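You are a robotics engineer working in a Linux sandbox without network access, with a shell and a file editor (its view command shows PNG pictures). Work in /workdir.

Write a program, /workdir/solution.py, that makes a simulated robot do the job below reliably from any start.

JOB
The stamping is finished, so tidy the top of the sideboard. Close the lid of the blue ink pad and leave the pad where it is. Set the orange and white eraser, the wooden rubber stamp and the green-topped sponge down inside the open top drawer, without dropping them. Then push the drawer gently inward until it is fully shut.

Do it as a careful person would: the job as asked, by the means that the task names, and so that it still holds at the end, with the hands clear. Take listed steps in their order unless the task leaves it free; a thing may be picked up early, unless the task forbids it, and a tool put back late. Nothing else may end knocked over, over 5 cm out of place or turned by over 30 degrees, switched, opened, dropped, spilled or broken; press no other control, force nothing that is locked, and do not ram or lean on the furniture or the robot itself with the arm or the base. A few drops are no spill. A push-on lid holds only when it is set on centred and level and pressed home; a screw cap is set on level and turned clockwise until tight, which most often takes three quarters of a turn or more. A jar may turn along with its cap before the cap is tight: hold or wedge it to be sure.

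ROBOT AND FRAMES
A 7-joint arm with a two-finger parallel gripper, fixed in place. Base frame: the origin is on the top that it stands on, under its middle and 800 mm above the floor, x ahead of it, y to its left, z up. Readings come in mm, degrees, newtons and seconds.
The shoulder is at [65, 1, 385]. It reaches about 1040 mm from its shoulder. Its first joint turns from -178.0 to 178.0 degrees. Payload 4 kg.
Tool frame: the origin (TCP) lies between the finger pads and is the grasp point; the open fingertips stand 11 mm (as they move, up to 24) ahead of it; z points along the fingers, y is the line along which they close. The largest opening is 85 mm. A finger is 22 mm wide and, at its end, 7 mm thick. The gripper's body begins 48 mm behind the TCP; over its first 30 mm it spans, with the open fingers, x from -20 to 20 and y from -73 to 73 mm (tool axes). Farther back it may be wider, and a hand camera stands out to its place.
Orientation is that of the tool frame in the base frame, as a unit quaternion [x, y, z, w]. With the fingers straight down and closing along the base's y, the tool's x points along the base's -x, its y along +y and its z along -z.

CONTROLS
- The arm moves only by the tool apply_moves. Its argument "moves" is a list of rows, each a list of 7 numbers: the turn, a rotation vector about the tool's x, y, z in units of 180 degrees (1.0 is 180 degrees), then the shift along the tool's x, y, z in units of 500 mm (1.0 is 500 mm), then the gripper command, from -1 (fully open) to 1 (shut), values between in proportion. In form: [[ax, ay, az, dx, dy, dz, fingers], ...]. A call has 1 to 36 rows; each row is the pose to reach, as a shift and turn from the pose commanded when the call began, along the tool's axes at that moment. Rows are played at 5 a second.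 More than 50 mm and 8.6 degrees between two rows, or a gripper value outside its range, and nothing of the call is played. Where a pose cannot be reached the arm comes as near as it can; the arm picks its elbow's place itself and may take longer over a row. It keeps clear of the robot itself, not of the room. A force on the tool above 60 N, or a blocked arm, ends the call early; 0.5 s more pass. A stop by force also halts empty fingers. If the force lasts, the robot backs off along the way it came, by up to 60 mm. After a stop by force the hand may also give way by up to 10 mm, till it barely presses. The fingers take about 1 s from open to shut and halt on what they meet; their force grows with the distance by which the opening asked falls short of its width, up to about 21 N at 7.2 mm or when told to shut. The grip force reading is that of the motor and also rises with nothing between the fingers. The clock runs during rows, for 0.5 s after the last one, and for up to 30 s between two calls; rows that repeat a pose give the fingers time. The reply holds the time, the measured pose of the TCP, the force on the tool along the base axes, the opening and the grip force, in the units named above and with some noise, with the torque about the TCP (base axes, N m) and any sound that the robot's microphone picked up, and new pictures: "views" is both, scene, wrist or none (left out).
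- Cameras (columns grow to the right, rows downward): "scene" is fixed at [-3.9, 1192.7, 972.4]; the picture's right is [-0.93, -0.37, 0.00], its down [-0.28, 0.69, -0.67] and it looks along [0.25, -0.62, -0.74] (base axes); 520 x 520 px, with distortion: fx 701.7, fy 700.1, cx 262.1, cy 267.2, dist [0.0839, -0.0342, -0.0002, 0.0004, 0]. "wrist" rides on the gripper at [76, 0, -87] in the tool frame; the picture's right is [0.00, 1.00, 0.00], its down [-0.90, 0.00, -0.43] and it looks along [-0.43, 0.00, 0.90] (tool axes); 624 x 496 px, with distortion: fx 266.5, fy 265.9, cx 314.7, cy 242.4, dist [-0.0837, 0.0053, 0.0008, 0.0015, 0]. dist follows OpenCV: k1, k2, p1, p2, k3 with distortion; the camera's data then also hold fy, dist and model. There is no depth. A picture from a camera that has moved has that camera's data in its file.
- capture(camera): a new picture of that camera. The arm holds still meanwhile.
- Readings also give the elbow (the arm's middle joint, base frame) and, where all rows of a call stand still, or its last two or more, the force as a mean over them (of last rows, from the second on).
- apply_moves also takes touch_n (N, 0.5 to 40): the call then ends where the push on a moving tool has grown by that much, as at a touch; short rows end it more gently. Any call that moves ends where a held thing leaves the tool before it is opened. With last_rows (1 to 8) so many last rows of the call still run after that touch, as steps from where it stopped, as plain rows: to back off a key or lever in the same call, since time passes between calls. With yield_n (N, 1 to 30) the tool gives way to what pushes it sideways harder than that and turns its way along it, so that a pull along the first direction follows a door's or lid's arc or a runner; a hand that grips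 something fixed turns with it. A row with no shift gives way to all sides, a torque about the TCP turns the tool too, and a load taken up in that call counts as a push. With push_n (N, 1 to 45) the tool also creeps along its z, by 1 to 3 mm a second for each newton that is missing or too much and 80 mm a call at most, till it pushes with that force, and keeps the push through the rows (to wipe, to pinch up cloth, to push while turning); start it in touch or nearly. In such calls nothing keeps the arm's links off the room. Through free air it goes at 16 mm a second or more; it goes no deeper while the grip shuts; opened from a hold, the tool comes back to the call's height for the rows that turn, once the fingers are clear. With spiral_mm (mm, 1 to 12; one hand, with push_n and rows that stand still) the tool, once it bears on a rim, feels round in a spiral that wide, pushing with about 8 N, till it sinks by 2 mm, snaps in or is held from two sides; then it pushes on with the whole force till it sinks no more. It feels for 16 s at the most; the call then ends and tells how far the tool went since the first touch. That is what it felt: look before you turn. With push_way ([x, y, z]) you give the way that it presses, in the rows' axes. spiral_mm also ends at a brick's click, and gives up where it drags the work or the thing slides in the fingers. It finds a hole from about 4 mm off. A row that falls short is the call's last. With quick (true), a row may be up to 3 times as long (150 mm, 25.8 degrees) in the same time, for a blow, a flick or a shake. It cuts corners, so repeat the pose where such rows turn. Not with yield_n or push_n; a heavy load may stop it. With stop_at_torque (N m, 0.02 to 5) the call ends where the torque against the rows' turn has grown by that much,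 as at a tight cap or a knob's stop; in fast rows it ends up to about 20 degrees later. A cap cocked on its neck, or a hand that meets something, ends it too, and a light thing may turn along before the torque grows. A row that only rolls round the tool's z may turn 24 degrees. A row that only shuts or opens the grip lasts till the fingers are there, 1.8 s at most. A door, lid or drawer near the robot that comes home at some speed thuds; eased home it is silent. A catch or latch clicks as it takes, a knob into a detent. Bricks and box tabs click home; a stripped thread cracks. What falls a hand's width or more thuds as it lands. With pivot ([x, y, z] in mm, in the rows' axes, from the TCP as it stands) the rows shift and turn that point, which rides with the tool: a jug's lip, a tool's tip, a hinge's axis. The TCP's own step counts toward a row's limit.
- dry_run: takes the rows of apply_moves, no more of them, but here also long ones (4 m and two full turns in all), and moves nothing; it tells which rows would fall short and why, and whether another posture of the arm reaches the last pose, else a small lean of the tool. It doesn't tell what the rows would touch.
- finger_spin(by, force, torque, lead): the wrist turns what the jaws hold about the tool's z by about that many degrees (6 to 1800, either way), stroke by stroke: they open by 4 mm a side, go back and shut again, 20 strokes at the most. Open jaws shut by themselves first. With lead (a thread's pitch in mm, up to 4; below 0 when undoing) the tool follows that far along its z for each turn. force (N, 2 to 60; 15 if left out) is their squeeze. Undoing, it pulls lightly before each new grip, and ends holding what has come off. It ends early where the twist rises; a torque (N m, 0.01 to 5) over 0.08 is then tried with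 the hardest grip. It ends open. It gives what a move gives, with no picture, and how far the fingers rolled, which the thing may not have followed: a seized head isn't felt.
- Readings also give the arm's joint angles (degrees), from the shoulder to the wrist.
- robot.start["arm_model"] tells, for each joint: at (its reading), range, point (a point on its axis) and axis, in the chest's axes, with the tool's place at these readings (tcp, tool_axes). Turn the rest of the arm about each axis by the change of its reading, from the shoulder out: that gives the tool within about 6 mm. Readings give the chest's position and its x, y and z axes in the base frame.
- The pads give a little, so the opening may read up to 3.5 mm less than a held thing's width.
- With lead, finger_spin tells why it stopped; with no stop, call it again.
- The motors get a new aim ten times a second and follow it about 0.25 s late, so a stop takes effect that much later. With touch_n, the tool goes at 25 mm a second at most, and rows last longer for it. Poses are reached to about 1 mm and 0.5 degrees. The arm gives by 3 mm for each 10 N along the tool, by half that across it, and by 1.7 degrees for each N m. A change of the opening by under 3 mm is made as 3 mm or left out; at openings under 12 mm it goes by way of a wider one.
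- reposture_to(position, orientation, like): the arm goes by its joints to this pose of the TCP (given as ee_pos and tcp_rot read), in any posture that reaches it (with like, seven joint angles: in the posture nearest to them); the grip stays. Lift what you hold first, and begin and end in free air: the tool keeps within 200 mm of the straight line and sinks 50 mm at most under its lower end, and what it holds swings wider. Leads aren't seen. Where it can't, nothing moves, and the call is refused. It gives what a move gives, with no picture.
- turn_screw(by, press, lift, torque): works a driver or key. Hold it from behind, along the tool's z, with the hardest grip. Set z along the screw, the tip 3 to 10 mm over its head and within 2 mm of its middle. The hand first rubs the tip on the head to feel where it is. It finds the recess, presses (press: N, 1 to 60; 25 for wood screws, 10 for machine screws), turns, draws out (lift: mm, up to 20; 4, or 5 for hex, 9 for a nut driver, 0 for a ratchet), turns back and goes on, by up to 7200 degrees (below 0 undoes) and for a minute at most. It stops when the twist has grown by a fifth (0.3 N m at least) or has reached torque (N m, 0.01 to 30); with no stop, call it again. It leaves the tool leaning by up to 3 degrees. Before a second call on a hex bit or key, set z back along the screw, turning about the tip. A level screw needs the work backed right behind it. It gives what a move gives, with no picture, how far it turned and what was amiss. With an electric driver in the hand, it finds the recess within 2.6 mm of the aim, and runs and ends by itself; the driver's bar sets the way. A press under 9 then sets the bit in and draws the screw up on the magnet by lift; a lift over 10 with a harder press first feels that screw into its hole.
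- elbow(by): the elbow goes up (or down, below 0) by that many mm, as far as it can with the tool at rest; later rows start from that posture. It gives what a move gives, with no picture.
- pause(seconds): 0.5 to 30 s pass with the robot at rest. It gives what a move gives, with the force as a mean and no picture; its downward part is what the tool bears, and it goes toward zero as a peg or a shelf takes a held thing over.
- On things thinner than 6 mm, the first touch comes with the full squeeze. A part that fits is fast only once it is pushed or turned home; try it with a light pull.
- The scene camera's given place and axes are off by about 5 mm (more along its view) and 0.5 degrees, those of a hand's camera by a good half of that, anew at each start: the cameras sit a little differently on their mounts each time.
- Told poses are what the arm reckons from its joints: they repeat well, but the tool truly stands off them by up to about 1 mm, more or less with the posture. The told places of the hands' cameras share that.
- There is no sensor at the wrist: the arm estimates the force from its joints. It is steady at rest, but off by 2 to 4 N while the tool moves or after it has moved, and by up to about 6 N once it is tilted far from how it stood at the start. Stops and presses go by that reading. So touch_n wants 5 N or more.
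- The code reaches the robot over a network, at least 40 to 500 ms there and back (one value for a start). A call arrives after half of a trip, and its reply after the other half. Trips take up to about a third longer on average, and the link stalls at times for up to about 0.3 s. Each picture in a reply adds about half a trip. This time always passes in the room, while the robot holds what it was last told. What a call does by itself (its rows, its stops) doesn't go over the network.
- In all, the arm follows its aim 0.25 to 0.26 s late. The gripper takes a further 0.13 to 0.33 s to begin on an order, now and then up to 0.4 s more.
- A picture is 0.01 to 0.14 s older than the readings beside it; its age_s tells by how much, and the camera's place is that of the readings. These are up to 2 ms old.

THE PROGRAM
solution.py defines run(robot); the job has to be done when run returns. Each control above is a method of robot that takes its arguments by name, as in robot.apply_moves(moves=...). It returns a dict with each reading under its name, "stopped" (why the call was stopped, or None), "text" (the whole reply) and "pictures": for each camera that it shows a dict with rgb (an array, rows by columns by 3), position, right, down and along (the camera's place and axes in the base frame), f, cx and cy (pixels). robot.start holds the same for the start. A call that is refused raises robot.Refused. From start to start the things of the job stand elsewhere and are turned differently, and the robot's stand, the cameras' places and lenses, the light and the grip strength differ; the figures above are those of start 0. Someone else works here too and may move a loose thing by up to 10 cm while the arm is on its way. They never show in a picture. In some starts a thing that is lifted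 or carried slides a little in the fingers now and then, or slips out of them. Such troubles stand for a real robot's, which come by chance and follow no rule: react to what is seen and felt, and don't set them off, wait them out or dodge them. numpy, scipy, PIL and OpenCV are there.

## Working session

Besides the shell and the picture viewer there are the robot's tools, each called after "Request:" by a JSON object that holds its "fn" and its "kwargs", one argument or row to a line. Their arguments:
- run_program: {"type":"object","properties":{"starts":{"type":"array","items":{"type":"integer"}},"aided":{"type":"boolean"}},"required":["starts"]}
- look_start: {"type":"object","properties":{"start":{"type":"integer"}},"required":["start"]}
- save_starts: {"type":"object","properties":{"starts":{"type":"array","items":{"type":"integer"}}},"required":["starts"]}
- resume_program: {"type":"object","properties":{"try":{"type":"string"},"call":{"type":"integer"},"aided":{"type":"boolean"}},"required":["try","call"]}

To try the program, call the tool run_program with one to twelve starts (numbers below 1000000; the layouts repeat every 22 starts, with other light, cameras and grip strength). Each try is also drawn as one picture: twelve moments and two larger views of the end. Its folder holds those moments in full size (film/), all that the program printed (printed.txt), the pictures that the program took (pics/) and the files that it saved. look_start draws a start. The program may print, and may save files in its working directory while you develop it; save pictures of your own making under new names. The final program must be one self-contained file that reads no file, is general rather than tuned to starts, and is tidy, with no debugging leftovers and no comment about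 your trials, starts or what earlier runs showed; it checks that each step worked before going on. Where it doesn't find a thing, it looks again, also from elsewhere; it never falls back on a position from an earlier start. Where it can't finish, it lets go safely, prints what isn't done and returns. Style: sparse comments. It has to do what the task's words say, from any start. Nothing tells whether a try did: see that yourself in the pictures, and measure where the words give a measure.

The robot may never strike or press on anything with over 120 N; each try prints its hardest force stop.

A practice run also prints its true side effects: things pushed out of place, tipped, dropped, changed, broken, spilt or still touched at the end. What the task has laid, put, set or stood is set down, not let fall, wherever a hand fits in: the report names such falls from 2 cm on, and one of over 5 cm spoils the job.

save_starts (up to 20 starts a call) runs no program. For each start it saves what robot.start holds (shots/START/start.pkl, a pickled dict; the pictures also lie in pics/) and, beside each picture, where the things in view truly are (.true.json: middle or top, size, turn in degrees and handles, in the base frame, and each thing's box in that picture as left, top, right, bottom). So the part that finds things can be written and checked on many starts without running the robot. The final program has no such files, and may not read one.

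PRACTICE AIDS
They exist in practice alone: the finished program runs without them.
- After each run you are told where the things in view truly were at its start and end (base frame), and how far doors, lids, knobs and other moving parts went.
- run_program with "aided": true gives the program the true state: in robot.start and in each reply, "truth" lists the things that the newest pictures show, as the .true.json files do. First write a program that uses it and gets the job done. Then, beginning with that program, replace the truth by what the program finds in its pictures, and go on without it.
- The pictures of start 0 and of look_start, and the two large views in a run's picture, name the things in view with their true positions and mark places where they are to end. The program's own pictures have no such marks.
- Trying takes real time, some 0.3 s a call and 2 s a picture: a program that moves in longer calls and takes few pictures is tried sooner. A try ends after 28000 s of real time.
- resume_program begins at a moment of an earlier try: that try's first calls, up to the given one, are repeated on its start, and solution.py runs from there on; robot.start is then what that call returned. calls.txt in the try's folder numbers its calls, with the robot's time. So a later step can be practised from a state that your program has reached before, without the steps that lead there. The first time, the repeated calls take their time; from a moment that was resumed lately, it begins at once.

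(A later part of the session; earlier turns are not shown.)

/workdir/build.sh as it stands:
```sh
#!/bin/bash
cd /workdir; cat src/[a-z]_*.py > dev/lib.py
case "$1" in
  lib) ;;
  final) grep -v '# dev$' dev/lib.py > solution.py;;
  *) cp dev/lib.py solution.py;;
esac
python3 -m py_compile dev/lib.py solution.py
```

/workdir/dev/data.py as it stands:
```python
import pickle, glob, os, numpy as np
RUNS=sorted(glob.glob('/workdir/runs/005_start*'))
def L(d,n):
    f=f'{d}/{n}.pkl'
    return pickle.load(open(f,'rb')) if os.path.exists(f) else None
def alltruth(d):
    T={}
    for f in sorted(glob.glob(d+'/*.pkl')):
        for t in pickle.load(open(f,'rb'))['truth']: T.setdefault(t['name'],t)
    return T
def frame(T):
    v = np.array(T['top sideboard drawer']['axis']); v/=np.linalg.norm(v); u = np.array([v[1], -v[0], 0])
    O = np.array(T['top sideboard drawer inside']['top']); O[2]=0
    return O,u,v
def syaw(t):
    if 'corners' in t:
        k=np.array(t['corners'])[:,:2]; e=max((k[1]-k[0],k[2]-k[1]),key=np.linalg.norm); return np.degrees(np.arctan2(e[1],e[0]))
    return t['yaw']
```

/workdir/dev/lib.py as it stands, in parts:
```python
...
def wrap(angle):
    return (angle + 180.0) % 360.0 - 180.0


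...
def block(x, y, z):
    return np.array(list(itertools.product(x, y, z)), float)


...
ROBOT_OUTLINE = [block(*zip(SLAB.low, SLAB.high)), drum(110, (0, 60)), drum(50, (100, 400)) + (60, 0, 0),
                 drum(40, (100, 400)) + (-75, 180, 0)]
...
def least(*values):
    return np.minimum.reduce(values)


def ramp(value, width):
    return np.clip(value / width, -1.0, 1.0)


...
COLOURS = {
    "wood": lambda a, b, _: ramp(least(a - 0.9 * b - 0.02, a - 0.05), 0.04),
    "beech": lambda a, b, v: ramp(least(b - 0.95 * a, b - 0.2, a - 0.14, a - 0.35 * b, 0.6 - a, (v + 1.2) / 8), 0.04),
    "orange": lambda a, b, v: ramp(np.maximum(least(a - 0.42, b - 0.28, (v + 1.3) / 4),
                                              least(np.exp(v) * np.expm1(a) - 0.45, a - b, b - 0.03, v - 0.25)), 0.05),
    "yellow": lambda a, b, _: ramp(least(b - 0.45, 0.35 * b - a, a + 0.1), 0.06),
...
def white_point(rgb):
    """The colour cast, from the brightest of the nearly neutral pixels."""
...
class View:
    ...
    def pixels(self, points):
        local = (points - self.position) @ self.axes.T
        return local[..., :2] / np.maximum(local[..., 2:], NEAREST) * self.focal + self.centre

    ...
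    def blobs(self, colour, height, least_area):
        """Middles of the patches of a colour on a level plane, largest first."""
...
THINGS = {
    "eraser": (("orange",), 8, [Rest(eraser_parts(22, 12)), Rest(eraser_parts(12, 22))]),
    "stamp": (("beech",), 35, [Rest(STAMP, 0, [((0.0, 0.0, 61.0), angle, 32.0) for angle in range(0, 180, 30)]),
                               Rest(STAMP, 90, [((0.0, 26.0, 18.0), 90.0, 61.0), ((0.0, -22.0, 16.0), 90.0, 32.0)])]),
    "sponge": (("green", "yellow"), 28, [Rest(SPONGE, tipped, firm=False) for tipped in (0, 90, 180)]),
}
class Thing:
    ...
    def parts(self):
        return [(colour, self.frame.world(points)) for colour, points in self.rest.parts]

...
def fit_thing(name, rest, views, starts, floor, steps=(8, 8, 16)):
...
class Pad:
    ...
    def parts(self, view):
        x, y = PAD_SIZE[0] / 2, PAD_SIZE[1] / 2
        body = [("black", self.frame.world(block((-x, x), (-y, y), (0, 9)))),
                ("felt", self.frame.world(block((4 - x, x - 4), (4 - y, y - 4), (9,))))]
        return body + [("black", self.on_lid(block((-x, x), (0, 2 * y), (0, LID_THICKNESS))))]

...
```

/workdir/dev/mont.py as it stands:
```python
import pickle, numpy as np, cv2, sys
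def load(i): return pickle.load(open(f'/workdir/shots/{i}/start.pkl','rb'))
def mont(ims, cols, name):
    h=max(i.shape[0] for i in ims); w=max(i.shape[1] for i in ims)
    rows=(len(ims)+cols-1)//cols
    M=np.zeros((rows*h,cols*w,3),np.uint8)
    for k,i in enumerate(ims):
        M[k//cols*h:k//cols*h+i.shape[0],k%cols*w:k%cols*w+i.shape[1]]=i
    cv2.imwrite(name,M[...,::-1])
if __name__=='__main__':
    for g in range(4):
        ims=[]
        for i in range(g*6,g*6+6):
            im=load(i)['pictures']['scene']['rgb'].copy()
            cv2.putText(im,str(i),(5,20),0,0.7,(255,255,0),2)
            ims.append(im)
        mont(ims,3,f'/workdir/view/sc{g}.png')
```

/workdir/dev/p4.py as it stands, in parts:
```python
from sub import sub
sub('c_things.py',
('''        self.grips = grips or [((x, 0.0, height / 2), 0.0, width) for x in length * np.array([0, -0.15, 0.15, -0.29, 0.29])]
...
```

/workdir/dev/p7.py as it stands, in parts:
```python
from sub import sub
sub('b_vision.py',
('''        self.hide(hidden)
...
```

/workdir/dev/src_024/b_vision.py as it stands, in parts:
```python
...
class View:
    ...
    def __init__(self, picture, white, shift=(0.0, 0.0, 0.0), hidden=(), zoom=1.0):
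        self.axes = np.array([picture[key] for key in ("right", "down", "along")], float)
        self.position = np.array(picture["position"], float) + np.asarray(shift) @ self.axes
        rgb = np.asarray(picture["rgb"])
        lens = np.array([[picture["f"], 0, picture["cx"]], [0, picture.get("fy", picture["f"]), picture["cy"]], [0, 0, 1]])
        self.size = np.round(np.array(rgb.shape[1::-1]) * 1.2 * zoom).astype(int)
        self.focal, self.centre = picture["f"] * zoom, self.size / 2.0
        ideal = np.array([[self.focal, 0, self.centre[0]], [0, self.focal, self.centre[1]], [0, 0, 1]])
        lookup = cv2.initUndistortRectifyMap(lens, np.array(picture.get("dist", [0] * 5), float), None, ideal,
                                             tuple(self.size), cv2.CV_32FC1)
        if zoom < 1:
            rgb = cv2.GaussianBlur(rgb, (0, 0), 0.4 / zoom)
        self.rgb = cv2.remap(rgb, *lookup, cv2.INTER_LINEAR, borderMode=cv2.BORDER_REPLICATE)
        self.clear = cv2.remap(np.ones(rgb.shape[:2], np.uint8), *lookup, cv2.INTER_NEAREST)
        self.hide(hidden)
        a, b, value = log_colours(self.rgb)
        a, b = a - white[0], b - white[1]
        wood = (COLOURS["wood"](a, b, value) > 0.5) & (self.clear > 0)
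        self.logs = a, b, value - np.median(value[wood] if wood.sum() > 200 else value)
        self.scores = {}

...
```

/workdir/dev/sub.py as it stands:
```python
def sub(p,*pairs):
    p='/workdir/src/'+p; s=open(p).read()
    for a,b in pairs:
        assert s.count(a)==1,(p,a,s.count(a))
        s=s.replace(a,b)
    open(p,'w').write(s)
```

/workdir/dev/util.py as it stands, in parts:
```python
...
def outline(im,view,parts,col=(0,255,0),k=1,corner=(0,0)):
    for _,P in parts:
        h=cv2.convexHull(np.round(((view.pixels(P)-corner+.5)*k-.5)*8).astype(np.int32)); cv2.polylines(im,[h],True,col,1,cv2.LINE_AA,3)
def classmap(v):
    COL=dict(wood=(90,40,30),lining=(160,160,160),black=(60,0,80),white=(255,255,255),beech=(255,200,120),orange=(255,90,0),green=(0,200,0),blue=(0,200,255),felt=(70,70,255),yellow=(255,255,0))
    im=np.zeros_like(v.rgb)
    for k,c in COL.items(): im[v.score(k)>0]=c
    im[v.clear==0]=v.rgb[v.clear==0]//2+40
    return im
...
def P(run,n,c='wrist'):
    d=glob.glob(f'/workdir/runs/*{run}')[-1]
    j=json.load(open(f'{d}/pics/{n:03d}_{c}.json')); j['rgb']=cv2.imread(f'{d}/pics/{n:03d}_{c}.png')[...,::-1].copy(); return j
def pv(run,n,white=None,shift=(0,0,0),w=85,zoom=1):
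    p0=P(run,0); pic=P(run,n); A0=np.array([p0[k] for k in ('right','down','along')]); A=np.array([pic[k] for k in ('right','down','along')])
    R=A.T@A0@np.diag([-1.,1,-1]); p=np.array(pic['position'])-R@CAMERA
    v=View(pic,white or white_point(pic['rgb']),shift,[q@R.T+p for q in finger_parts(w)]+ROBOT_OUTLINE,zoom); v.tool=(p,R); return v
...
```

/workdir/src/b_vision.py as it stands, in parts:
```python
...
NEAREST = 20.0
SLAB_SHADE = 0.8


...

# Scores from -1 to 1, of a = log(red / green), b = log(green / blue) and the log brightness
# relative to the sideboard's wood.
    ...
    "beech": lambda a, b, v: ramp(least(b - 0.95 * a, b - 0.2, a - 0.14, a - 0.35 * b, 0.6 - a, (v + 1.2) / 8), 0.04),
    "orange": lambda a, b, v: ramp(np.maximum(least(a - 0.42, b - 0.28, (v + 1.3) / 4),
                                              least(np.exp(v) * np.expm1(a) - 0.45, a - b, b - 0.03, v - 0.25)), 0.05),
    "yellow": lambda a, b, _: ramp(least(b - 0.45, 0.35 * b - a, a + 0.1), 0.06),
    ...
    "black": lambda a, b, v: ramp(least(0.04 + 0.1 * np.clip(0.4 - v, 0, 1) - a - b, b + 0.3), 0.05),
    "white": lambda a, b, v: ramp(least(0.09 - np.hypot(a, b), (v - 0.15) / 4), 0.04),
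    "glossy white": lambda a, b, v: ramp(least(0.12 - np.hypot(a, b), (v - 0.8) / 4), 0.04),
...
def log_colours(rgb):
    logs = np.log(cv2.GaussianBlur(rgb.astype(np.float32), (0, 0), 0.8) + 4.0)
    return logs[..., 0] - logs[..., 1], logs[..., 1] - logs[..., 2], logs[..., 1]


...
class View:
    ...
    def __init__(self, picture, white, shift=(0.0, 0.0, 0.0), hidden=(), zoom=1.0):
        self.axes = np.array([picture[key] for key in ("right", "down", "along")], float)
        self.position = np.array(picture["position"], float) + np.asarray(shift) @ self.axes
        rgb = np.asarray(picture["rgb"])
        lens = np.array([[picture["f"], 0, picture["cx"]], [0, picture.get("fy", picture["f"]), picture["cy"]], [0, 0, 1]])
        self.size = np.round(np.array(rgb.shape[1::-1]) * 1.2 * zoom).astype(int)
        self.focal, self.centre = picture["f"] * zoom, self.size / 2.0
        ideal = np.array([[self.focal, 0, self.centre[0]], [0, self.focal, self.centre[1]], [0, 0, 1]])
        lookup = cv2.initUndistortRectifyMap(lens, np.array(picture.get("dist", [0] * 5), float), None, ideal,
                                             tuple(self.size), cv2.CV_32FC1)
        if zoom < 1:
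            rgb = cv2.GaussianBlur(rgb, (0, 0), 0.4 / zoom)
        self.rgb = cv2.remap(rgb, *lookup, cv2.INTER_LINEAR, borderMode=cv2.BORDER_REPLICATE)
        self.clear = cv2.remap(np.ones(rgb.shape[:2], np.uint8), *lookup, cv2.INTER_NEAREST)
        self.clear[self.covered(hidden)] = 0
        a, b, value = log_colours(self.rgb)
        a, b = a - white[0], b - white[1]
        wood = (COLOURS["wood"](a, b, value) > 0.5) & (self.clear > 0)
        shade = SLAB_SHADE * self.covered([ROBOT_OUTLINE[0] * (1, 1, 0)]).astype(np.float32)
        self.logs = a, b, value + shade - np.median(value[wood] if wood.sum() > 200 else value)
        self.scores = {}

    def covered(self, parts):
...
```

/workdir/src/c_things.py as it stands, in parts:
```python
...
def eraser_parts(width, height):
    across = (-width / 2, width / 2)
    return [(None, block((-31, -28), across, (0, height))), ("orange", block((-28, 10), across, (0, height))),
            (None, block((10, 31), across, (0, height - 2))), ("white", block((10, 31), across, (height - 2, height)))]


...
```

```bash
cd /workdir/dev && cat > plot.py <<'E'
import numpy as np, cv2
def scatter(series,xl,yl,title,S=620):
    im=np.full((S,S,3),255,np.uint8)
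    X=lambda x:int((x-xl[0])/(xl[1]-xl[0])*S); Y=lambda y:int(S-(y-yl[0])/(yl[1]-yl[0])*S)
    for x in np.arange(np.ceil(xl[0]*5)/5,xl[1],0.2): cv2.line(im,(X(x),0),(X(x),S),(220,220,220)); cv2.putText(im,'%.1f'%x,(X(x),S-4),0,0.35,(0,0,0))
    for y in np.arange(np.ceil(yl[0]*5)/5,yl[1],0.2): cv2.line(im,(0,Y(y)),(S,Y(y)),(220,220,220)); cv2.putText(im,'%.1f'%y,(2,Y(y)),0,0.35,(0,0,0))
    for xs,ys,c in series:
        for x,y in zip(xs,ys): cv2.circle(im,(X(x),Y(y)),2,c,-1)
    cv2.putText(im,title,(40,14),0,0.5,(0,0,0)); return im
E
cat > t38.py <<'E'
import pickle,numpy as np
from plot import *; from mont import mont
S=pickle.load(open('eraser_set.pkl','rb'))
o,w,r=[np.array([s[k] for s in S]) for k in (4,5,6)]
C=((o,(255,0,0)),(w,(0,0,255)),(r,(0,150,0)))
mont([scatter([(X[:,0],X[:,1],c) for X,c in C],(-.2,1.2),(-.3,1.8),'a b'),scatter([(X[:,0],X[:,2],c) for X,c in C],(-.2,1.2),(-1.5,2),'a v'),
scatter([(X[:,0]-r[:,0],X[:,1]-r[:,1],c) for X,c in C],(-.5,.9),(-.5,1.6),'da db'),scatter([(X[:,0]-r[:,0],X[:,2]-r[:,2],c) for X,c in C],(-.5,.9),(-1,2.2),'da dv')],2,'/workdir/view/a.png')
E
python3 t38.py
```

```text
(no output)
```

View /workdir/view/a.png

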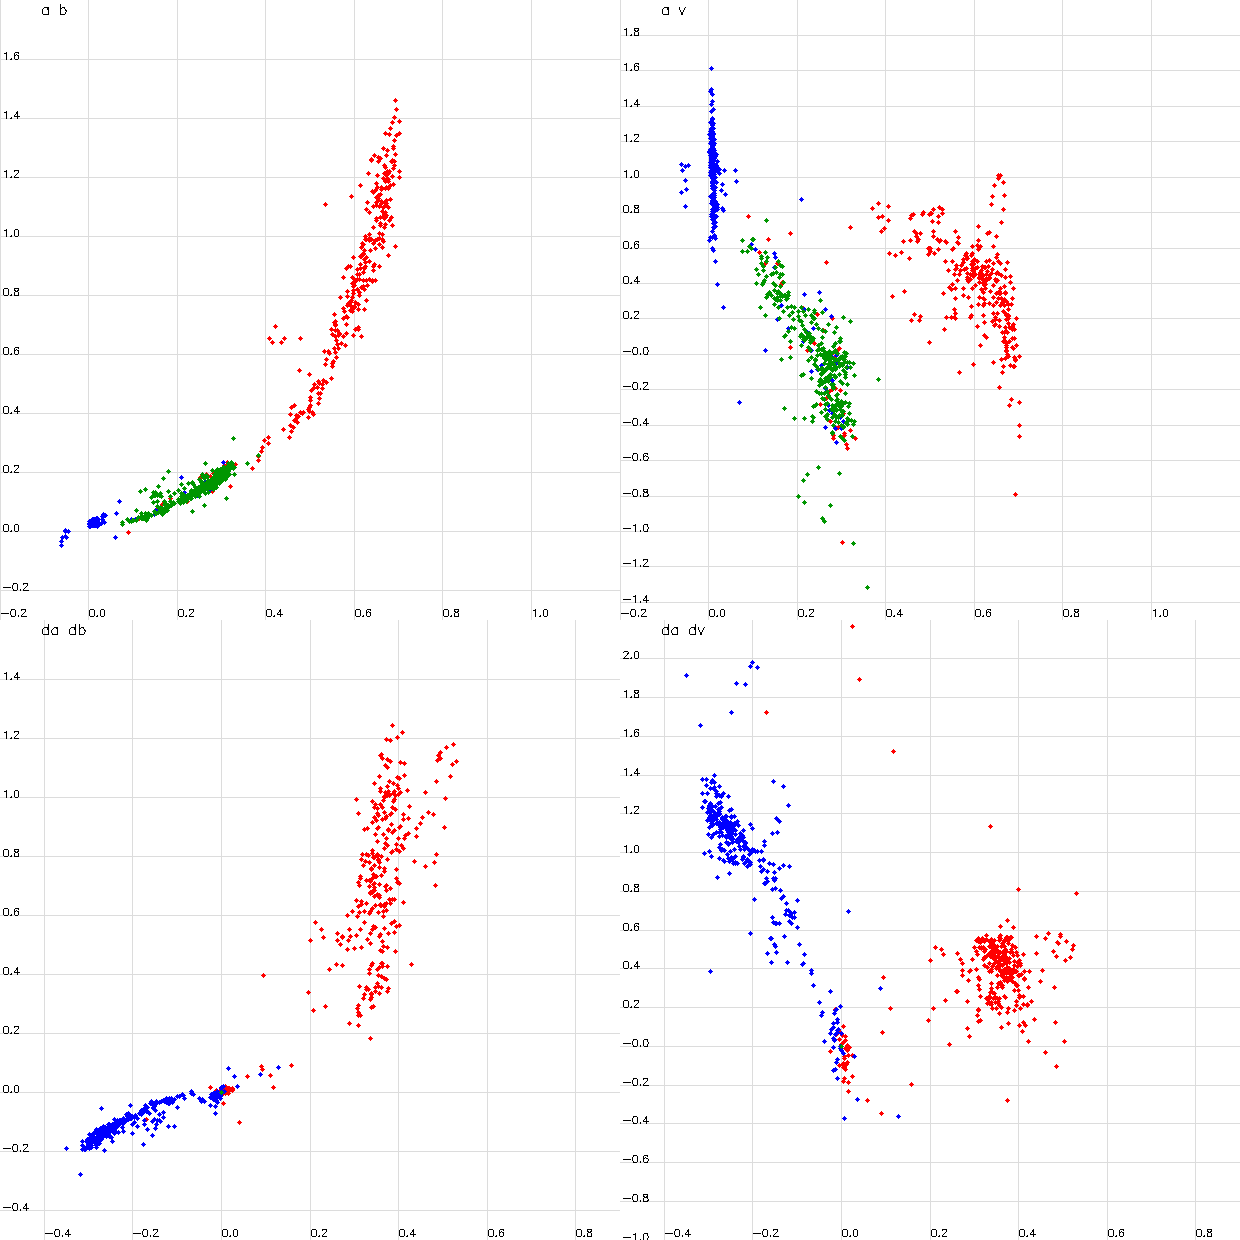

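```bash
cd /workdir/dev && cat > t39.py <<'E'
from util import *
import lib, pickle, sys
S=pickle.load(open('eraser_set.pkl','rb'))
S=[s for s in S if s[4][0]-s[6][0]>0.08]
extra=[('030_start118',n,89,(93,150,-166)) for n in (119,125,137)]+[('024_start118',n,8,(93,150,-166)) for n in (78,84)]+[('032_start118',n,89,(93,150,-166)) for n in (108,115,118)]+[('031_start124',n,157,(54,189,36)) for n in (184,187,193,199,203,207)]+[('033_start172',n,8,(131,-24,50)) for n in (88,93,96)]+[('033_start168',n,47,(13,245,37)) for n in (69,115,120,125,129,134,137)]
extra=[(r,n,white_point(P(r,w)['rgb']),p) for r,n,w,p in extra]
V=sys.argv[1]
if V=='old0': lib.SLAB_SHADE=0
if V[0]=='B':
    lib.SLAB_SHADE=0; thr=float(V[1:])
    COLOURS['orange']=lambda a,b,v: ramp(np.maximum(least(a-0.42,b-0.28-0.4*np.clip(0.2-v,0,1)),least(np.exp(v)*np.expm1(a)-thr,a-b,b-0.03,v-0.25)),0.05)
    COLOURS['white']=lambda a,b,v: ramp(least(0.09-np.hypot(a,b),(v+0.6)/4),0.04)
rest=THINGS['eraser'][2][0]
res=[]
for run,n,white,place,*_ in extra+S:
    v=pv(run,n,white)
    t=fit_thing('eraser',rest,[v],[place],0,(4,4,8))
    far=[b for b in v.blobs('orange',8,100) if np.linalg.norm(b[:2]-place[:2])>40]
    res.append((run,n,t.quality,np.linalg.norm(t.frame.origin[:2]-place[:2]),wrap(t.frame.yaw-place[2]),len(far)))
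k=len(extra)
print(V,'extra',[round(float(r[2]),2) for r in res[:k]])
q=np.array([r[2:] for r in res[k:]])
print('quality pct',np.percentile(q[:,0],[1,3,10,25,50]).round(2),'err',np.percentile(q[:,1],[50,90,99]).round(1),'yaw',np.percentile(abs(q[:,2]),[50,90,99]).round(1),'false blobs',q[:,3].sum())
print([(r[0],r[1],round(float(r[2]),2)) for r in res[k:] if r[2]<0.6])
E
(python3 t39.py old; python3 t39.py B0.45) > o1 & (python3 t39.py old0;  python3 t39.py B0.6) > o2; wait; cat o1 o2
```

```text
Traceback (most recent call last):
Traceback (most recent call last):
  File "/workdir/dev/t39.py", line 16, in <module>
    v=pv(run,n,white)
  File "/workdir/dev/t39.py", line 16, in <module>
    v=pv(run,n,white)
  File "/workdir/dev/util.py", line 27, in pv
    p0=P(run,0); pic=P(run,n); A0=np.array([p0[k] for k in ('right','down','along')]); A=np.array([pic[k] for k in ('right','down','along')])
  File "/workdir/dev/util.py", line 27, in pv
    p0=P(run,0); pic=P(run,n); A0=np.array([p0[k] for k in ('right','down','along')]); A=np.array([pic[k] for k in ('right','down','along')])
  File "/workdir/dev/util.py", line 25, in P
    j=json.load(open(f'{d}/pics/{n:03d}_{c}.json')); j['rgb']=cv2.imread(f'{d}/pics/{n:03d}_{c}.png')[...,::-1].copy(); return j
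                ~~~~^^^^^^^^^^^^^^^^^^^^^^^^^^^^^^
  File "/workdir/dev/util.py", line 25, in P
    j=json.load(open(f'{d}/pics/{n:03d}_{c}.json')); j['rgb']=cv2.imread(f'{d}/pics/{n:03d}_{c}.png')[...,::-1].copy(); return j
                ~~~~^^^^^^^^^^^^^^^^^^^^^^^^^^^^^^
FileNotFoundError: [Errno 2] No such file or directory: '/workdir/runs/030_start118/pics/000_wrist.json'
FileNotFoundError: [Errno 2] No such file or directory: '/workdir/runs/030_start118/pics/000_wrist.json'
Traceback (most recent call last):
  File "/workdir/dev/t39.py", line 16, in <module>
    v=pv(run,n,white)
  File "/workdir/dev/util.py", line 27, in pv
    p0=P(run,0); pic=P(run,n); A0=np.array([p0[k] for k in ('right','down','along')]); A=np.array([pic[k] for k in ('right','down','along')])
  File "/workdir/dev/util.py", line 25, in P
    j=json.load(open(f'{d}/pics/{n:03d}_{c}.json')); j['rgb']=cv2.imread(f'{d}/pics/{n:03d}_{c}.png')[...,::-1].copy(); return j
                ~~~~^^^^^^^^^^^^^^^^^^^^^^^^^^^^^^
FileNotFoundError: [Errno 2] No such file or directory: '/workdir/runs/030_start118/pics/000_wrist.json'
Traceback (most recent call last):
  File "/workdir/dev/t39.py", line 16, in <module>
    v=pv(run,n,white)
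  File "/workdir/dev/util.py", line 27, in pv
    p0=P(run,0); pic=P(run,n); A0=np.array([p0[k] for k in ('right','down','along')]); A=np.array([pic[k] for k in ('right','down','along')])
  File "/workdir/dev/util.py", line 25, in P
    j=json.load(open(f'{d}/pics/{n:03d}_{c}.json')); j['rgb']=cv2.imread(f'{d}/pics/{n:03d}_{c}.png')[...,::-1].copy(); return j
                ~~~~^^^^^^^^^^^^^^^^^^^^^^^^^^^^^^
FileNotFoundError: [Errno 2] No such file or directory: '/workdir/runs/030_start118/pics/000_wrist.json'
```

```bash
cd /workdir/dev && sed -i "s|    p0=P(run,0); pic=P(run,n);|    p0=P(sorted(os.path.basename(os.path.dirname(os.path.dirname(f))) for f in glob.glob('/workdir/runs/*start'+run.split('start')[1]+'/pics/000_wrist.png'))[0],0); pic=P(run,n);|" util.py && 
(python3 t39.py old; python3 t39.py B0.45) > o1 2>&1 & cd /workdir/dev; sleep 1; (python3 t39.py old0;  python3 t39.py B0.6) > o2 2>&1; wait; cat o1 o2
```

```text
old extra [0.96, 0.7, 0.65, 0.45, 0.74, 0.0, 0.0, 0.88, 0.0, 0.0, 0.0, 0.0, 0.0, 0.0, 0.75, 0.53, 0.46, 0.5, 0.35, 0.6, 0.39, 0.34, 0.49, 0.35]
quality pct [0.07 0.35 0.58 0.81 0.87] err [ 3.4  6.7 13.4] yaw [ 1.   4.  11.4] false blobs 362.0
[('014_start118', 17, 0.59), ('014_start119', 15, 0.49), ('014_start119', 18, 0.58), ('020_start135', 9, 0.48), ('020_start135', 12, 0.23), ('020_start135', 44, 0.37), ('020_start135', 53, 0.36), ('020_start136', 57, 0.59), ('020_start141', 33, 0.55), ('020_start141', 38, 0.58), ('020_start146', 69, 0.44), ('020_start146', 73, 0.35), ('021_start123456', 71, 0.48), ('021_start123456', 75, 0.37), ('021_start123456', 78, 0.26), ('021_start123456', 81, 0.06), ('021_start2017', 86, 0.05), ('021_start4242', 86, 0.54), ('021_start500123', 84, -0.1), ('021_start999001', 78, 0.59), ('022_start70', 67, 0.56), ('022_start70',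 85, 0.16), ('022_start73', 74, -0.0), ('022_start75', 26, 0.49), ('022_start75', 30, 0.52), ('022_start82', 79, 0.36), ('024_start118', 30, 0.58), ('024_start75', 25, 0.47), ('024_start75', 29, 0.52), ('024_start75', 63, 0.48), ('025_start118', 28, 0.59), ('025_start124', 78, 0.38), ('025_start124', 82, 0.33), ('025_start124', 85, 0.25), ('033_start156', 101, 0.58), ('033_start157', 80, 0.59), ('033_start162', 29, 0.57), ('033_start162', 90, 0.58), ('033_start162', 94, 0.59), ('033_start168', 115, 0.35), ('033_start168', 120, 0.6), ('033_start168', 125, 0.39), ('033_start168', 129, 0.34)]
B0.45 extra [0.94, 0.74, 0.5, 0.34, 0.91, 0.0, 0.0, 0.93, 0.0, 0.0, 0.0, 0.0, 0.0, 0.0, 0.77, 0.82, 0.76, 0.78, 0.83, 0.77, 0.65, 0.79, 0.89, 0.83]
quality pct [0.11 0.55 0.72 0.82 0.87] err [ 3.3  6.8 11.3] yaw [1.5 4.  9.8] false blobs 50.0
[('020_start135', 9, 0.49), ('020_start135', 12, 0.22), ('020_start135', 44, 0.33), ('020_start135', 53, 0.3), ('020_start135', 73, 0.56), ('021_start123456', 81, -0.17), ('021_start2017', 86, 0.1), ('021_start500123', 84, -0.04), ('021_start999001', 78, 0.59), ('022_start70', 85, 0.23), ('022_start73', 74, -0.0), ('022_start82', 79, 0.55), ('024_start75', 63, 0.56), ('025_start124', 82, 0.56), ('025_start124', 85, 0.58), ('033_start157', 80, 0.56)]
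old0 extra [0.88, 0.61, 0.23, 0.28, 0.94, 0.0, 0.0, 0.9, 0.0, 0.0, 0.0, 0.0, 0.0, 0.0, 0.75, 0.84, 0.8, 0.81, 0.83, 0.86, 0.65, 0.79, 0.89, 0.83]
quality pct [0.06 0.49 0.73 0.84 0.87] err [ 3.4  6.7 11.3] yaw [1. 4. 6.] false blobs 65.0
[('020_start135', 9, 0.48), ('020_start135', 12, 0.23), ('020_start135', 44, 0.37), ('020_start135', 53, 0.36), ('020_start136', 57, 0.59), ('021_start123456', 78, 0.53), ('021_start123456', 81, -0.17), ('021_start2017', 86, 0.05), ('021_start500123', 84, -0.1), ('021_start999001', 78, 0.59), ('022_start70', 67, 0.56), ('022_start70', 85, 0.16), ('022_start73', 74, -0.0), ('022_start82', 79, 0.47), ('024_start75', 63, 0.55), ('025_start124', 82, 0.56), ('025_start124', 85, 0.49), ('033_start157', 80, 0.59)]
B0.6 extra [0.94, 0.74, 0.5, 0.32, 0.92, 0.0, 0.0, 0.93, 0.0, 0.0, 0.0, 0.0, 0.0, 0.0, 0.77, 0.82, 0.75, 0.77, 0.86, 0.75, 0.89, 0.82, 0.93, 0.85]
quality pct [0.02 0.55 0.72 0.81 0.86] err [ 3.4  6.8 15.5] yaw [ 1.5  4.5 10. ] false blobs 15.0
[('020_start135', 9, 0.45), ('020_start135', 12, 0.21), ('020_start135', 44, 0.33), ('020_start135', 53, 0.3), ('020_start135', 73, 0.55), ('021_start123456', 81, -0.0), ('021_start2017', 83, 0.57), ('021_start2017', 86, -0.25), ('021_start500123', 84, -0.04), ('022_start70', 85, 0.21), ('022_start73', 74, -0.0), ('022_start82', 79, 0.54), ('024_start75', 63, 0.55)]
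```

```bash
cd /workdir/dev && cat > t40.py <<'E'
from util import *
import lib, pickle, sys
S=pickle.load(open('eraser_set.pkl','rb'))
want=[('020_start135', 9), ('020_start135', 12), ('020_start135', 44), ('021_start123456', 81), ('021_start2017', 86), ('021_start500123', 84), ('022_start70', 85), ('022_start73', 74), ('022_start82', 79), ('024_start75', 63),('025_start124',82),('033_start157',80)]
L_=[s[:4] for s in S if (s[0],s[1]) in want]
extra=[('030_start118',137,89,(93,150,-166)),('024_start118',78,8,(93,150,-166)),('032_start118',108,89,(93,150,-166)),('032_start118',115,89,(93,150,-166))]+[('031_start124',n,157,(54,189,36)) for n in (184,187,193,199)]
L_+=[(r,n,white_point(P(r,w)['rgb']),p) for r,n,w,p in extra]
lib.SLAB_SHADE=0; thr=0.55
COLOURS['orange']=lambda a,b,v: ramp(np.maximum(least(a-0.42,b-0.28-0.4*np.clip(0.2-v,0,1)),least(np.exp(v)*np.expm1(a)-thr,a-b,b-0.03,v-0.25)),0.05)
COLOURS['white']=lambda a,b,v: ramp(least(0.09-np.hypot(a,b),(v+0.6)/4),0.04)
rest=THINGS['eraser'][2][0]; ims=[]
for run,n,white,place in L_:
    v=pv(run,n,white); t=fit_thing('eraser',rest,[v],[place],0,(4,4,8))
    c=v.pixels(np.r_[place[:2],6]); r=int(max(30,min(150,60*v.focal/np.linalg.norm(v.position-np.r_[place[:2],6]))))
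    pair=[]
    for im in (v.rgb,classmap(v)):
        im=cv2.getRectSubPix(im,(2*r,2*r),tuple(map(float,c))); k=220/(2*r); im=cv2.resize(im,(220,220)); pair.append(im)
    outline(pair[1],v,t.parts(),k=k,corner=c-r+.5)
    im=np.hstack(pair); cv2.putText(im,f'{run} {n} {t.quality:.2f}',(2,12),0,0.45,(255,255,0)); ims.append(im)
mont(ims,4,'/workdir/view/a.png')
E
python3 t40.py
```

```text
(no output)
```

View /workdir/view/a.png

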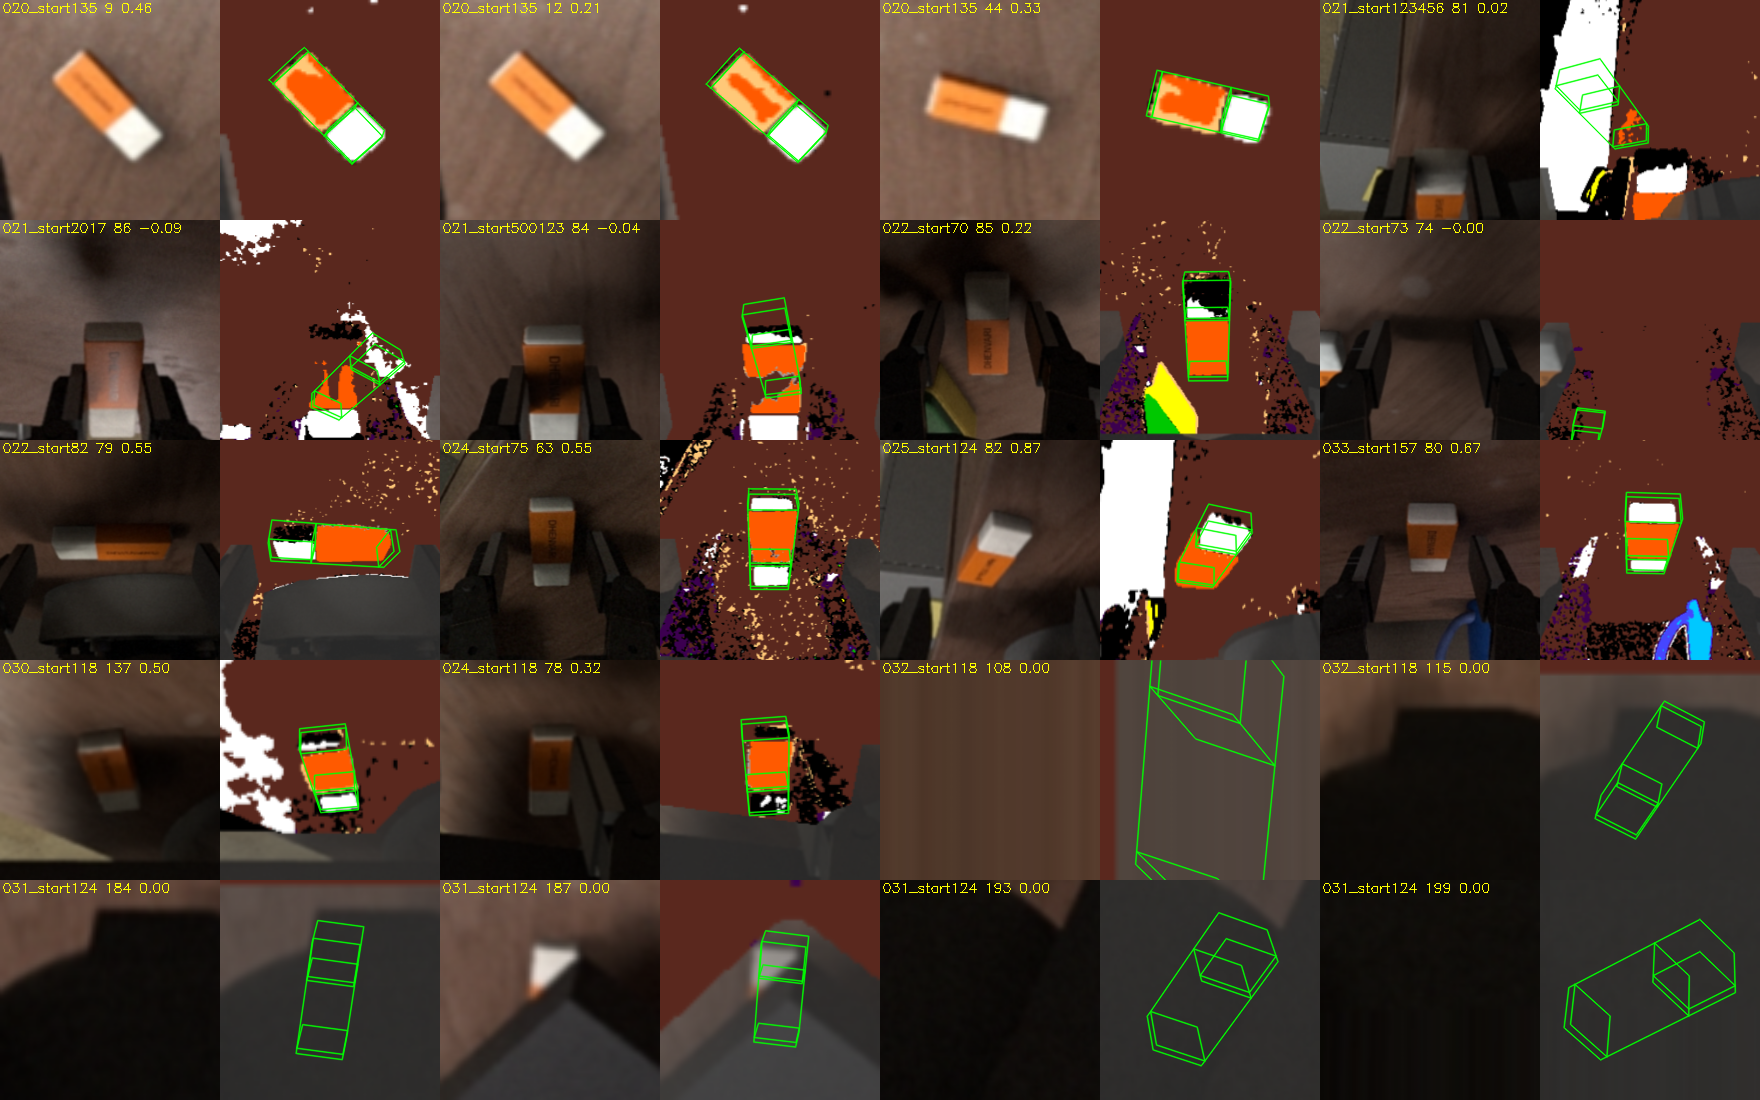

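```bash
cd /workdir/dev && cp -r ../src src_033 && cat sub.py && cat > p.py <<'E'
from sub import sub
sub('b_vision.py',
('SLAB_SHADE = 0.8\n',''),
('''least(a - 0.42, b - 0.28, (v + 1.3) / 4),
                                              least(np.exp(v) * np.expm1(a) - 0.45, a - b, b - 0.03, v - 0.25)), 0.05),''',
'''least(a - 0.42, b - 0.28 - 0.4 * shade(v)),
                                              least(np.exp(v) * np.expm1(a) - 0.55, a - b, b - 0.03, v - 0.25)), 0.05),'''),
('least(0.09 - np.hypot(a, b), (v - 0.15) / 4)','least(0.09 + 0.1 * shade(v) - np.hypot(a, b), (v + 1.2) / 4)'),
('''# Scores from -1''','''def shade(brightness):
    return np.clip(0.2 - brightness, 0.0, 1.0)


# Scores from -1'''),
('''    return logs[..., 0] - logs[..., 1], logs''','''    clipped_red = np.float32(0.12) * ((rgb[..., 0] > 248) & (rgb[..., 1] < 200))
    return logs[..., 0] - logs[..., 1] + clipped_red, logs'''),
('''        shade = SLAB_SHADE * self.covered([ROBOT_OUTLINE[0] * (1, 1, 0)]).astype(np.float32)
        self.logs = a, b, value + shade - np''','''        self.logs = a, b, value - np'''))
E
python3 p.py && ../build.sh lib && sed -i 's/^lib.SLAB_SHADE=0; thr=0.55//; /^COLOURS/d' t40.py && (python3 t39.py new > o1 2>&1 & python3 t40.py; wait; cat o1)
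```

```text
def sub(p,*pairs):
    p='/workdir/src/'+p; s=open(p).read()
    for a,b in pairs:
        assert s.count(a)==1,(p,a,s.count(a))
        s=s.replace(a,b)
    open(p,'w').write(s)
new extra [0.94, 0.8, 0.71, 0.57, 0.92, 0.0, 0.0, 0.93, 0.0, 0.0, 0.0, 0.0, 0.0, 0.0, 0.78, 0.81, 0.76, 0.78, 0.85, 0.77, 0.88, 0.82, 0.93, 0.85]
quality pct [0.07 0.6  0.74 0.82 0.86] err [ 3.4  6.9 16. ] yaw [ 1.5  5.  13.4] false blobs 16.0
[('020_start135', 44, 0.55), ('020_start135', 53, 0.5), ('020_start135', 73, 0.6), ('021_start123456', 81, 0.02), ('021_start2017', 86, -0.07), ('021_start500123', 84, 0.01), ('022_start70', 85, 0.51), ('022_start73', 74, -0.0), ('022_start82', 79, 0.54), ('024_start75', 63, 0.56)]
```

View /workdir/view/a.png

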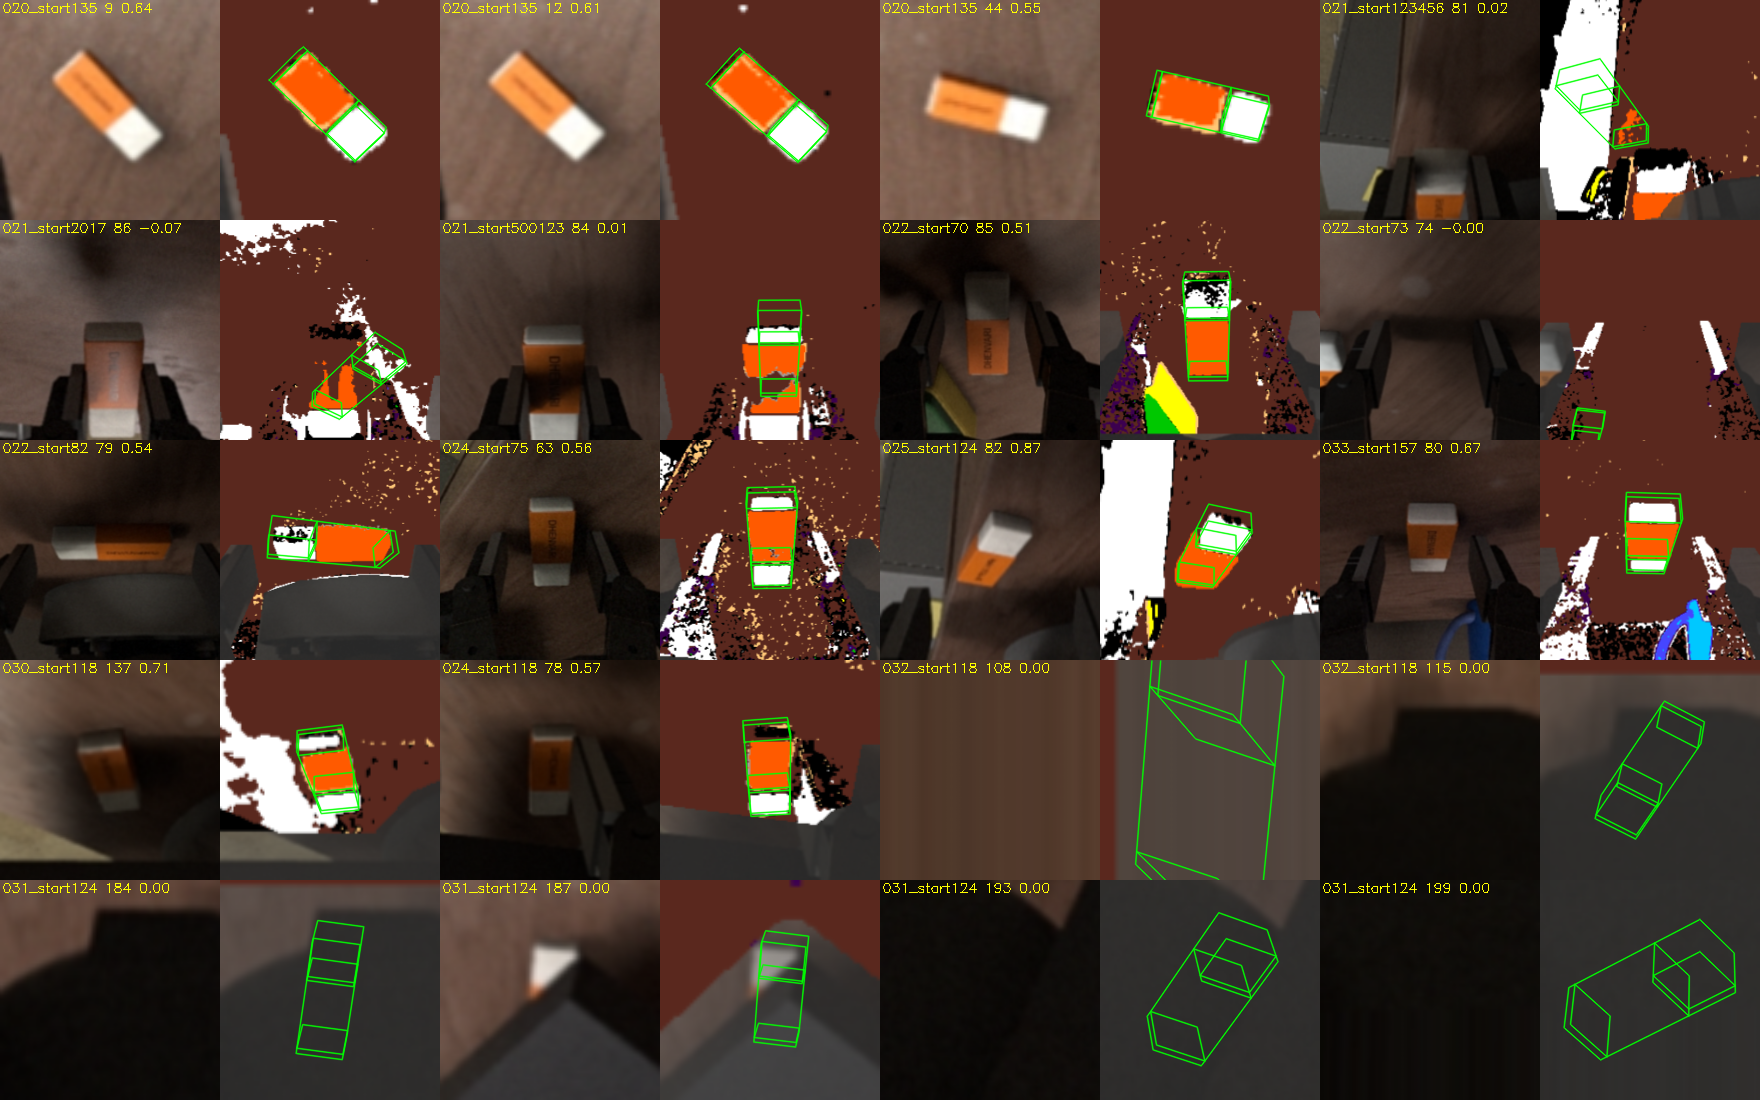

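```bash
cd /workdir/dev && cat >> t39.py <<'E'
bad=[(r[0],r[1]) for r in res[k:] if abs(r[4])>5.5 and r[2]>0.4]
print([(r[0],r[1],round(float(r[2]),2),round(float(r[3])),round(float(r[4]))) for r in res[k:] if abs(r[4])>5.5 and r[2]>0.4]); pickle.dump(bad,open('bad.pkl','wb'))
E
python3 t39.py new | tail -1; sed -e "s/^want=.*/want=pickle.load(open('bad.pkl','rb'))/; /^L_+=/d" t40.py > t41.py; python3 t41.py
```

```text
[('014_start120', 11, 0.86, 2, -6), ('014_start120', 15, 0.85, 3, -6), ('020_start134', 22, 0.92, 6, -7), ('020_start135', 53, 0.5, 4, 8), ('020_start135', 73, 0.6, 5, 8), ('020_start136', 38, 0.71, 6, 6), ('021_start77003', 67, 0.77, 6, 6), ('022_start70', 45, 0.61, 6, 6), ('022_start82', 35, 0.78, 5, -6), ('022_start82', 79, 0.54, 7, -15), ('024_start75', 25, 0.68, 4, 7), ('024_start76', 15, 0.87, 1, -6), ('024_start76', 22, 0.82, 2, -7), ('033_start154', 26, 0.83, 2, 6), ('033_start157', 40, 0.72, 4, 6), ('033_start157', 43, 0.73, 3, 6), ('033_start157', 49, 0.77, 4, 6), ('033_start157', 67, 0.77, 5, 6)]
```

View /workdir/view/a.png

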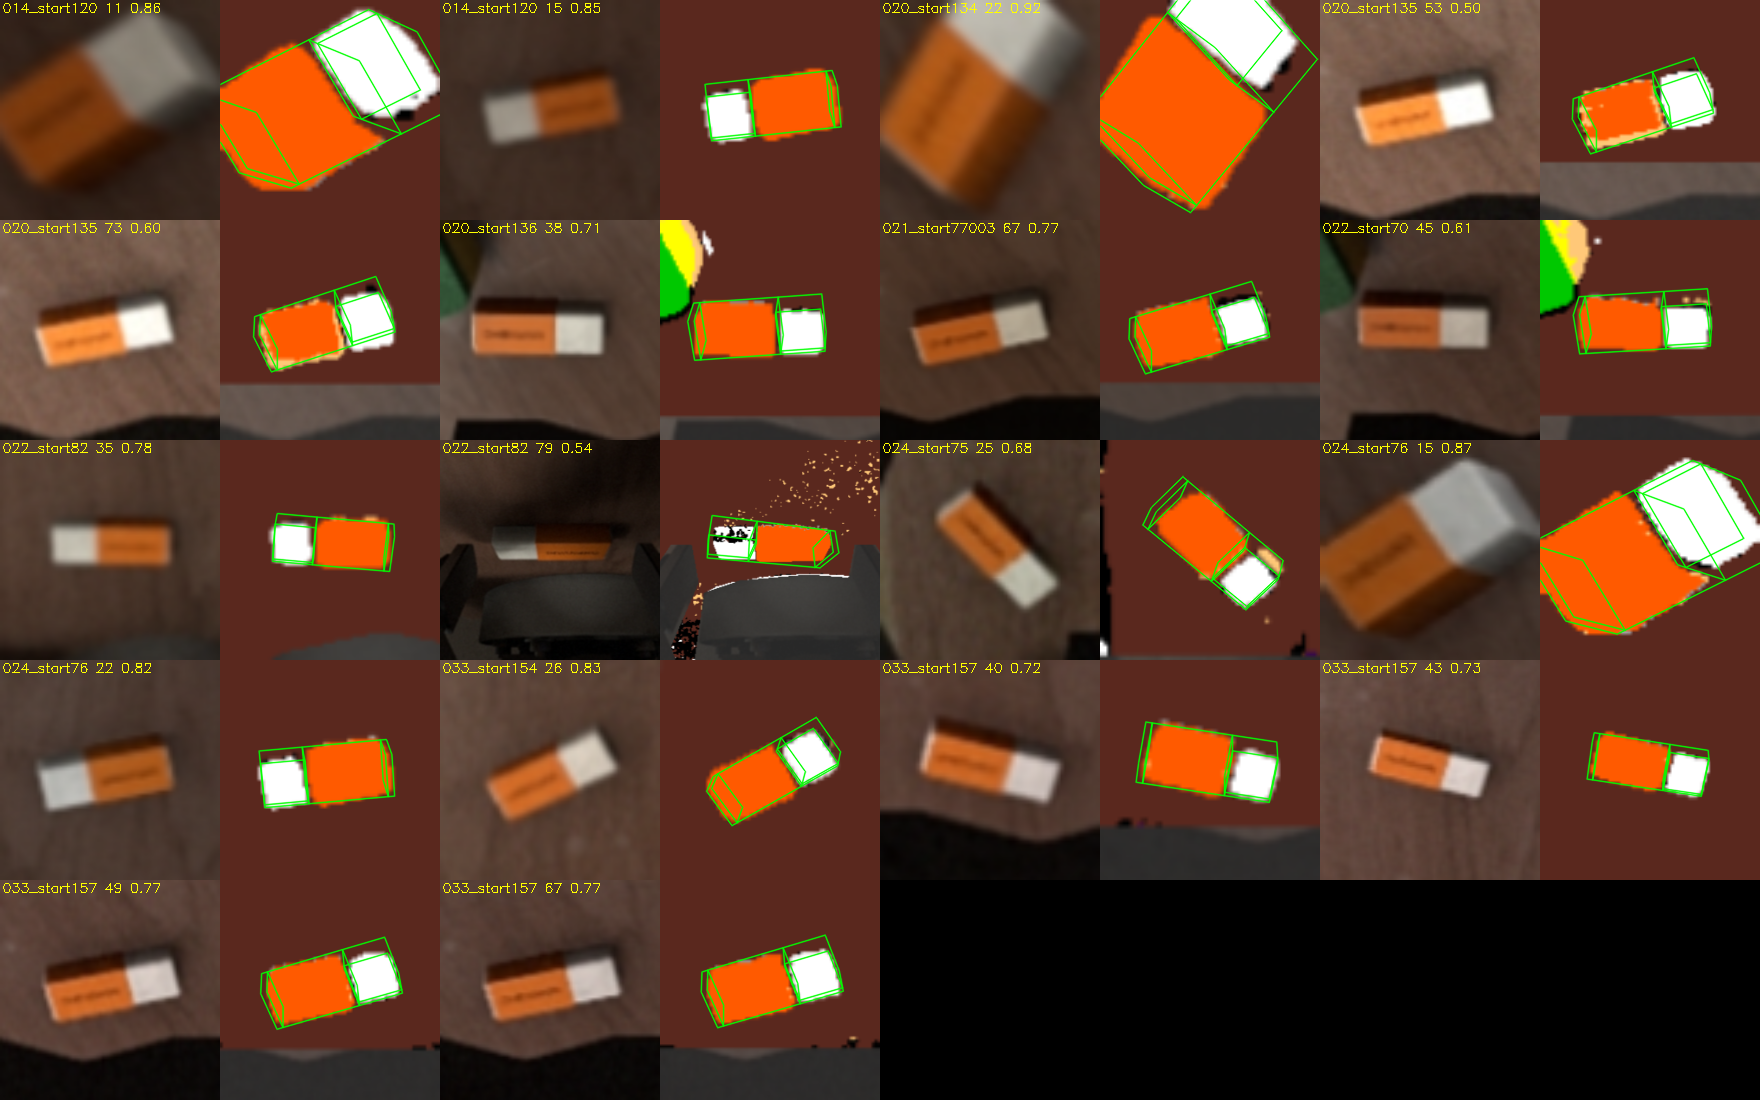

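```bash
cd /workdir/dev && cat > p.py <<'E'
from sub import sub
sub('c_things.py',
('''(None, block((10, 31), across, (0, height - 2))), ("white", block((10, 31), across, (height - 2, height)))]''','''("white", block((10, 31), across, (0, height)))]'''))
E
python3 p.py && ../build.sh lib && python3 t39.py new
```

```text
new extra [0.94, 0.8, 0.7, 0.57, 0.92, 0.0, 0.0, 0.93, 0.0, 0.0, 0.0, 0.0, 0.0, 0.0, 0.71, 0.63, 0.58, 0.61, 0.57, 0.48, 0.67, 0.53, 0.7, 0.49]
quality pct [0.22 0.48 0.59 0.7  0.8 ] err [ 3.6  7.1 15.5] yaw [0.5 2.  8. ] false blobs 16.0
[('014_start119', 15, 0.59), ('017_start123', 45, 0.47), ('020_start135', 12, 0.59), ('020_start135', 44, 0.51), ('020_start135', 53, 0.47), ('020_start135', 73, 0.56), ('020_start136', 38, 0.58), ('020_start136', 57, 0.56), ('020_start141', 33, 0.59), ('020_start144', 40, 0.54), ('020_start144', 60, 0.53), ('020_start146', 73, 0.54), ('021_start123456', 75, 0.57), ('021_start123456', 78, 0.51), ('021_start123456', 81, 0.2), ('021_start2017', 86, -0.13), ('021_start500123', 84, -0.06), ('022_start70', 45, 0.48), ('022_start70', 67, 0.51), ('022_start70', 85, 0.39), ('022_start73', 74, -0.0), ('022_start75', 26, 0.56), ('022_start82', 77, 0.57), ('022_start82', 79, 0.44), ('024_start75', 25, 0.56), ('024_start75', 63, 0.56), ('025_start124', 82, 0.58), ('025_start124', 85, 0.4), ('033_start156', 101, 0.54), ('033_start168', 115, 0.57), ('033_start168', 120, 0.48), ('033_start168', 129, 0.53), ('033_start171', 22, 0.59)]
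[('017_start123', 30, 0.69, 4, 13), ('020_start141', 38, 0.65, 6, 6), ('022_start82', 77, 0.57, 4, 8)]
```

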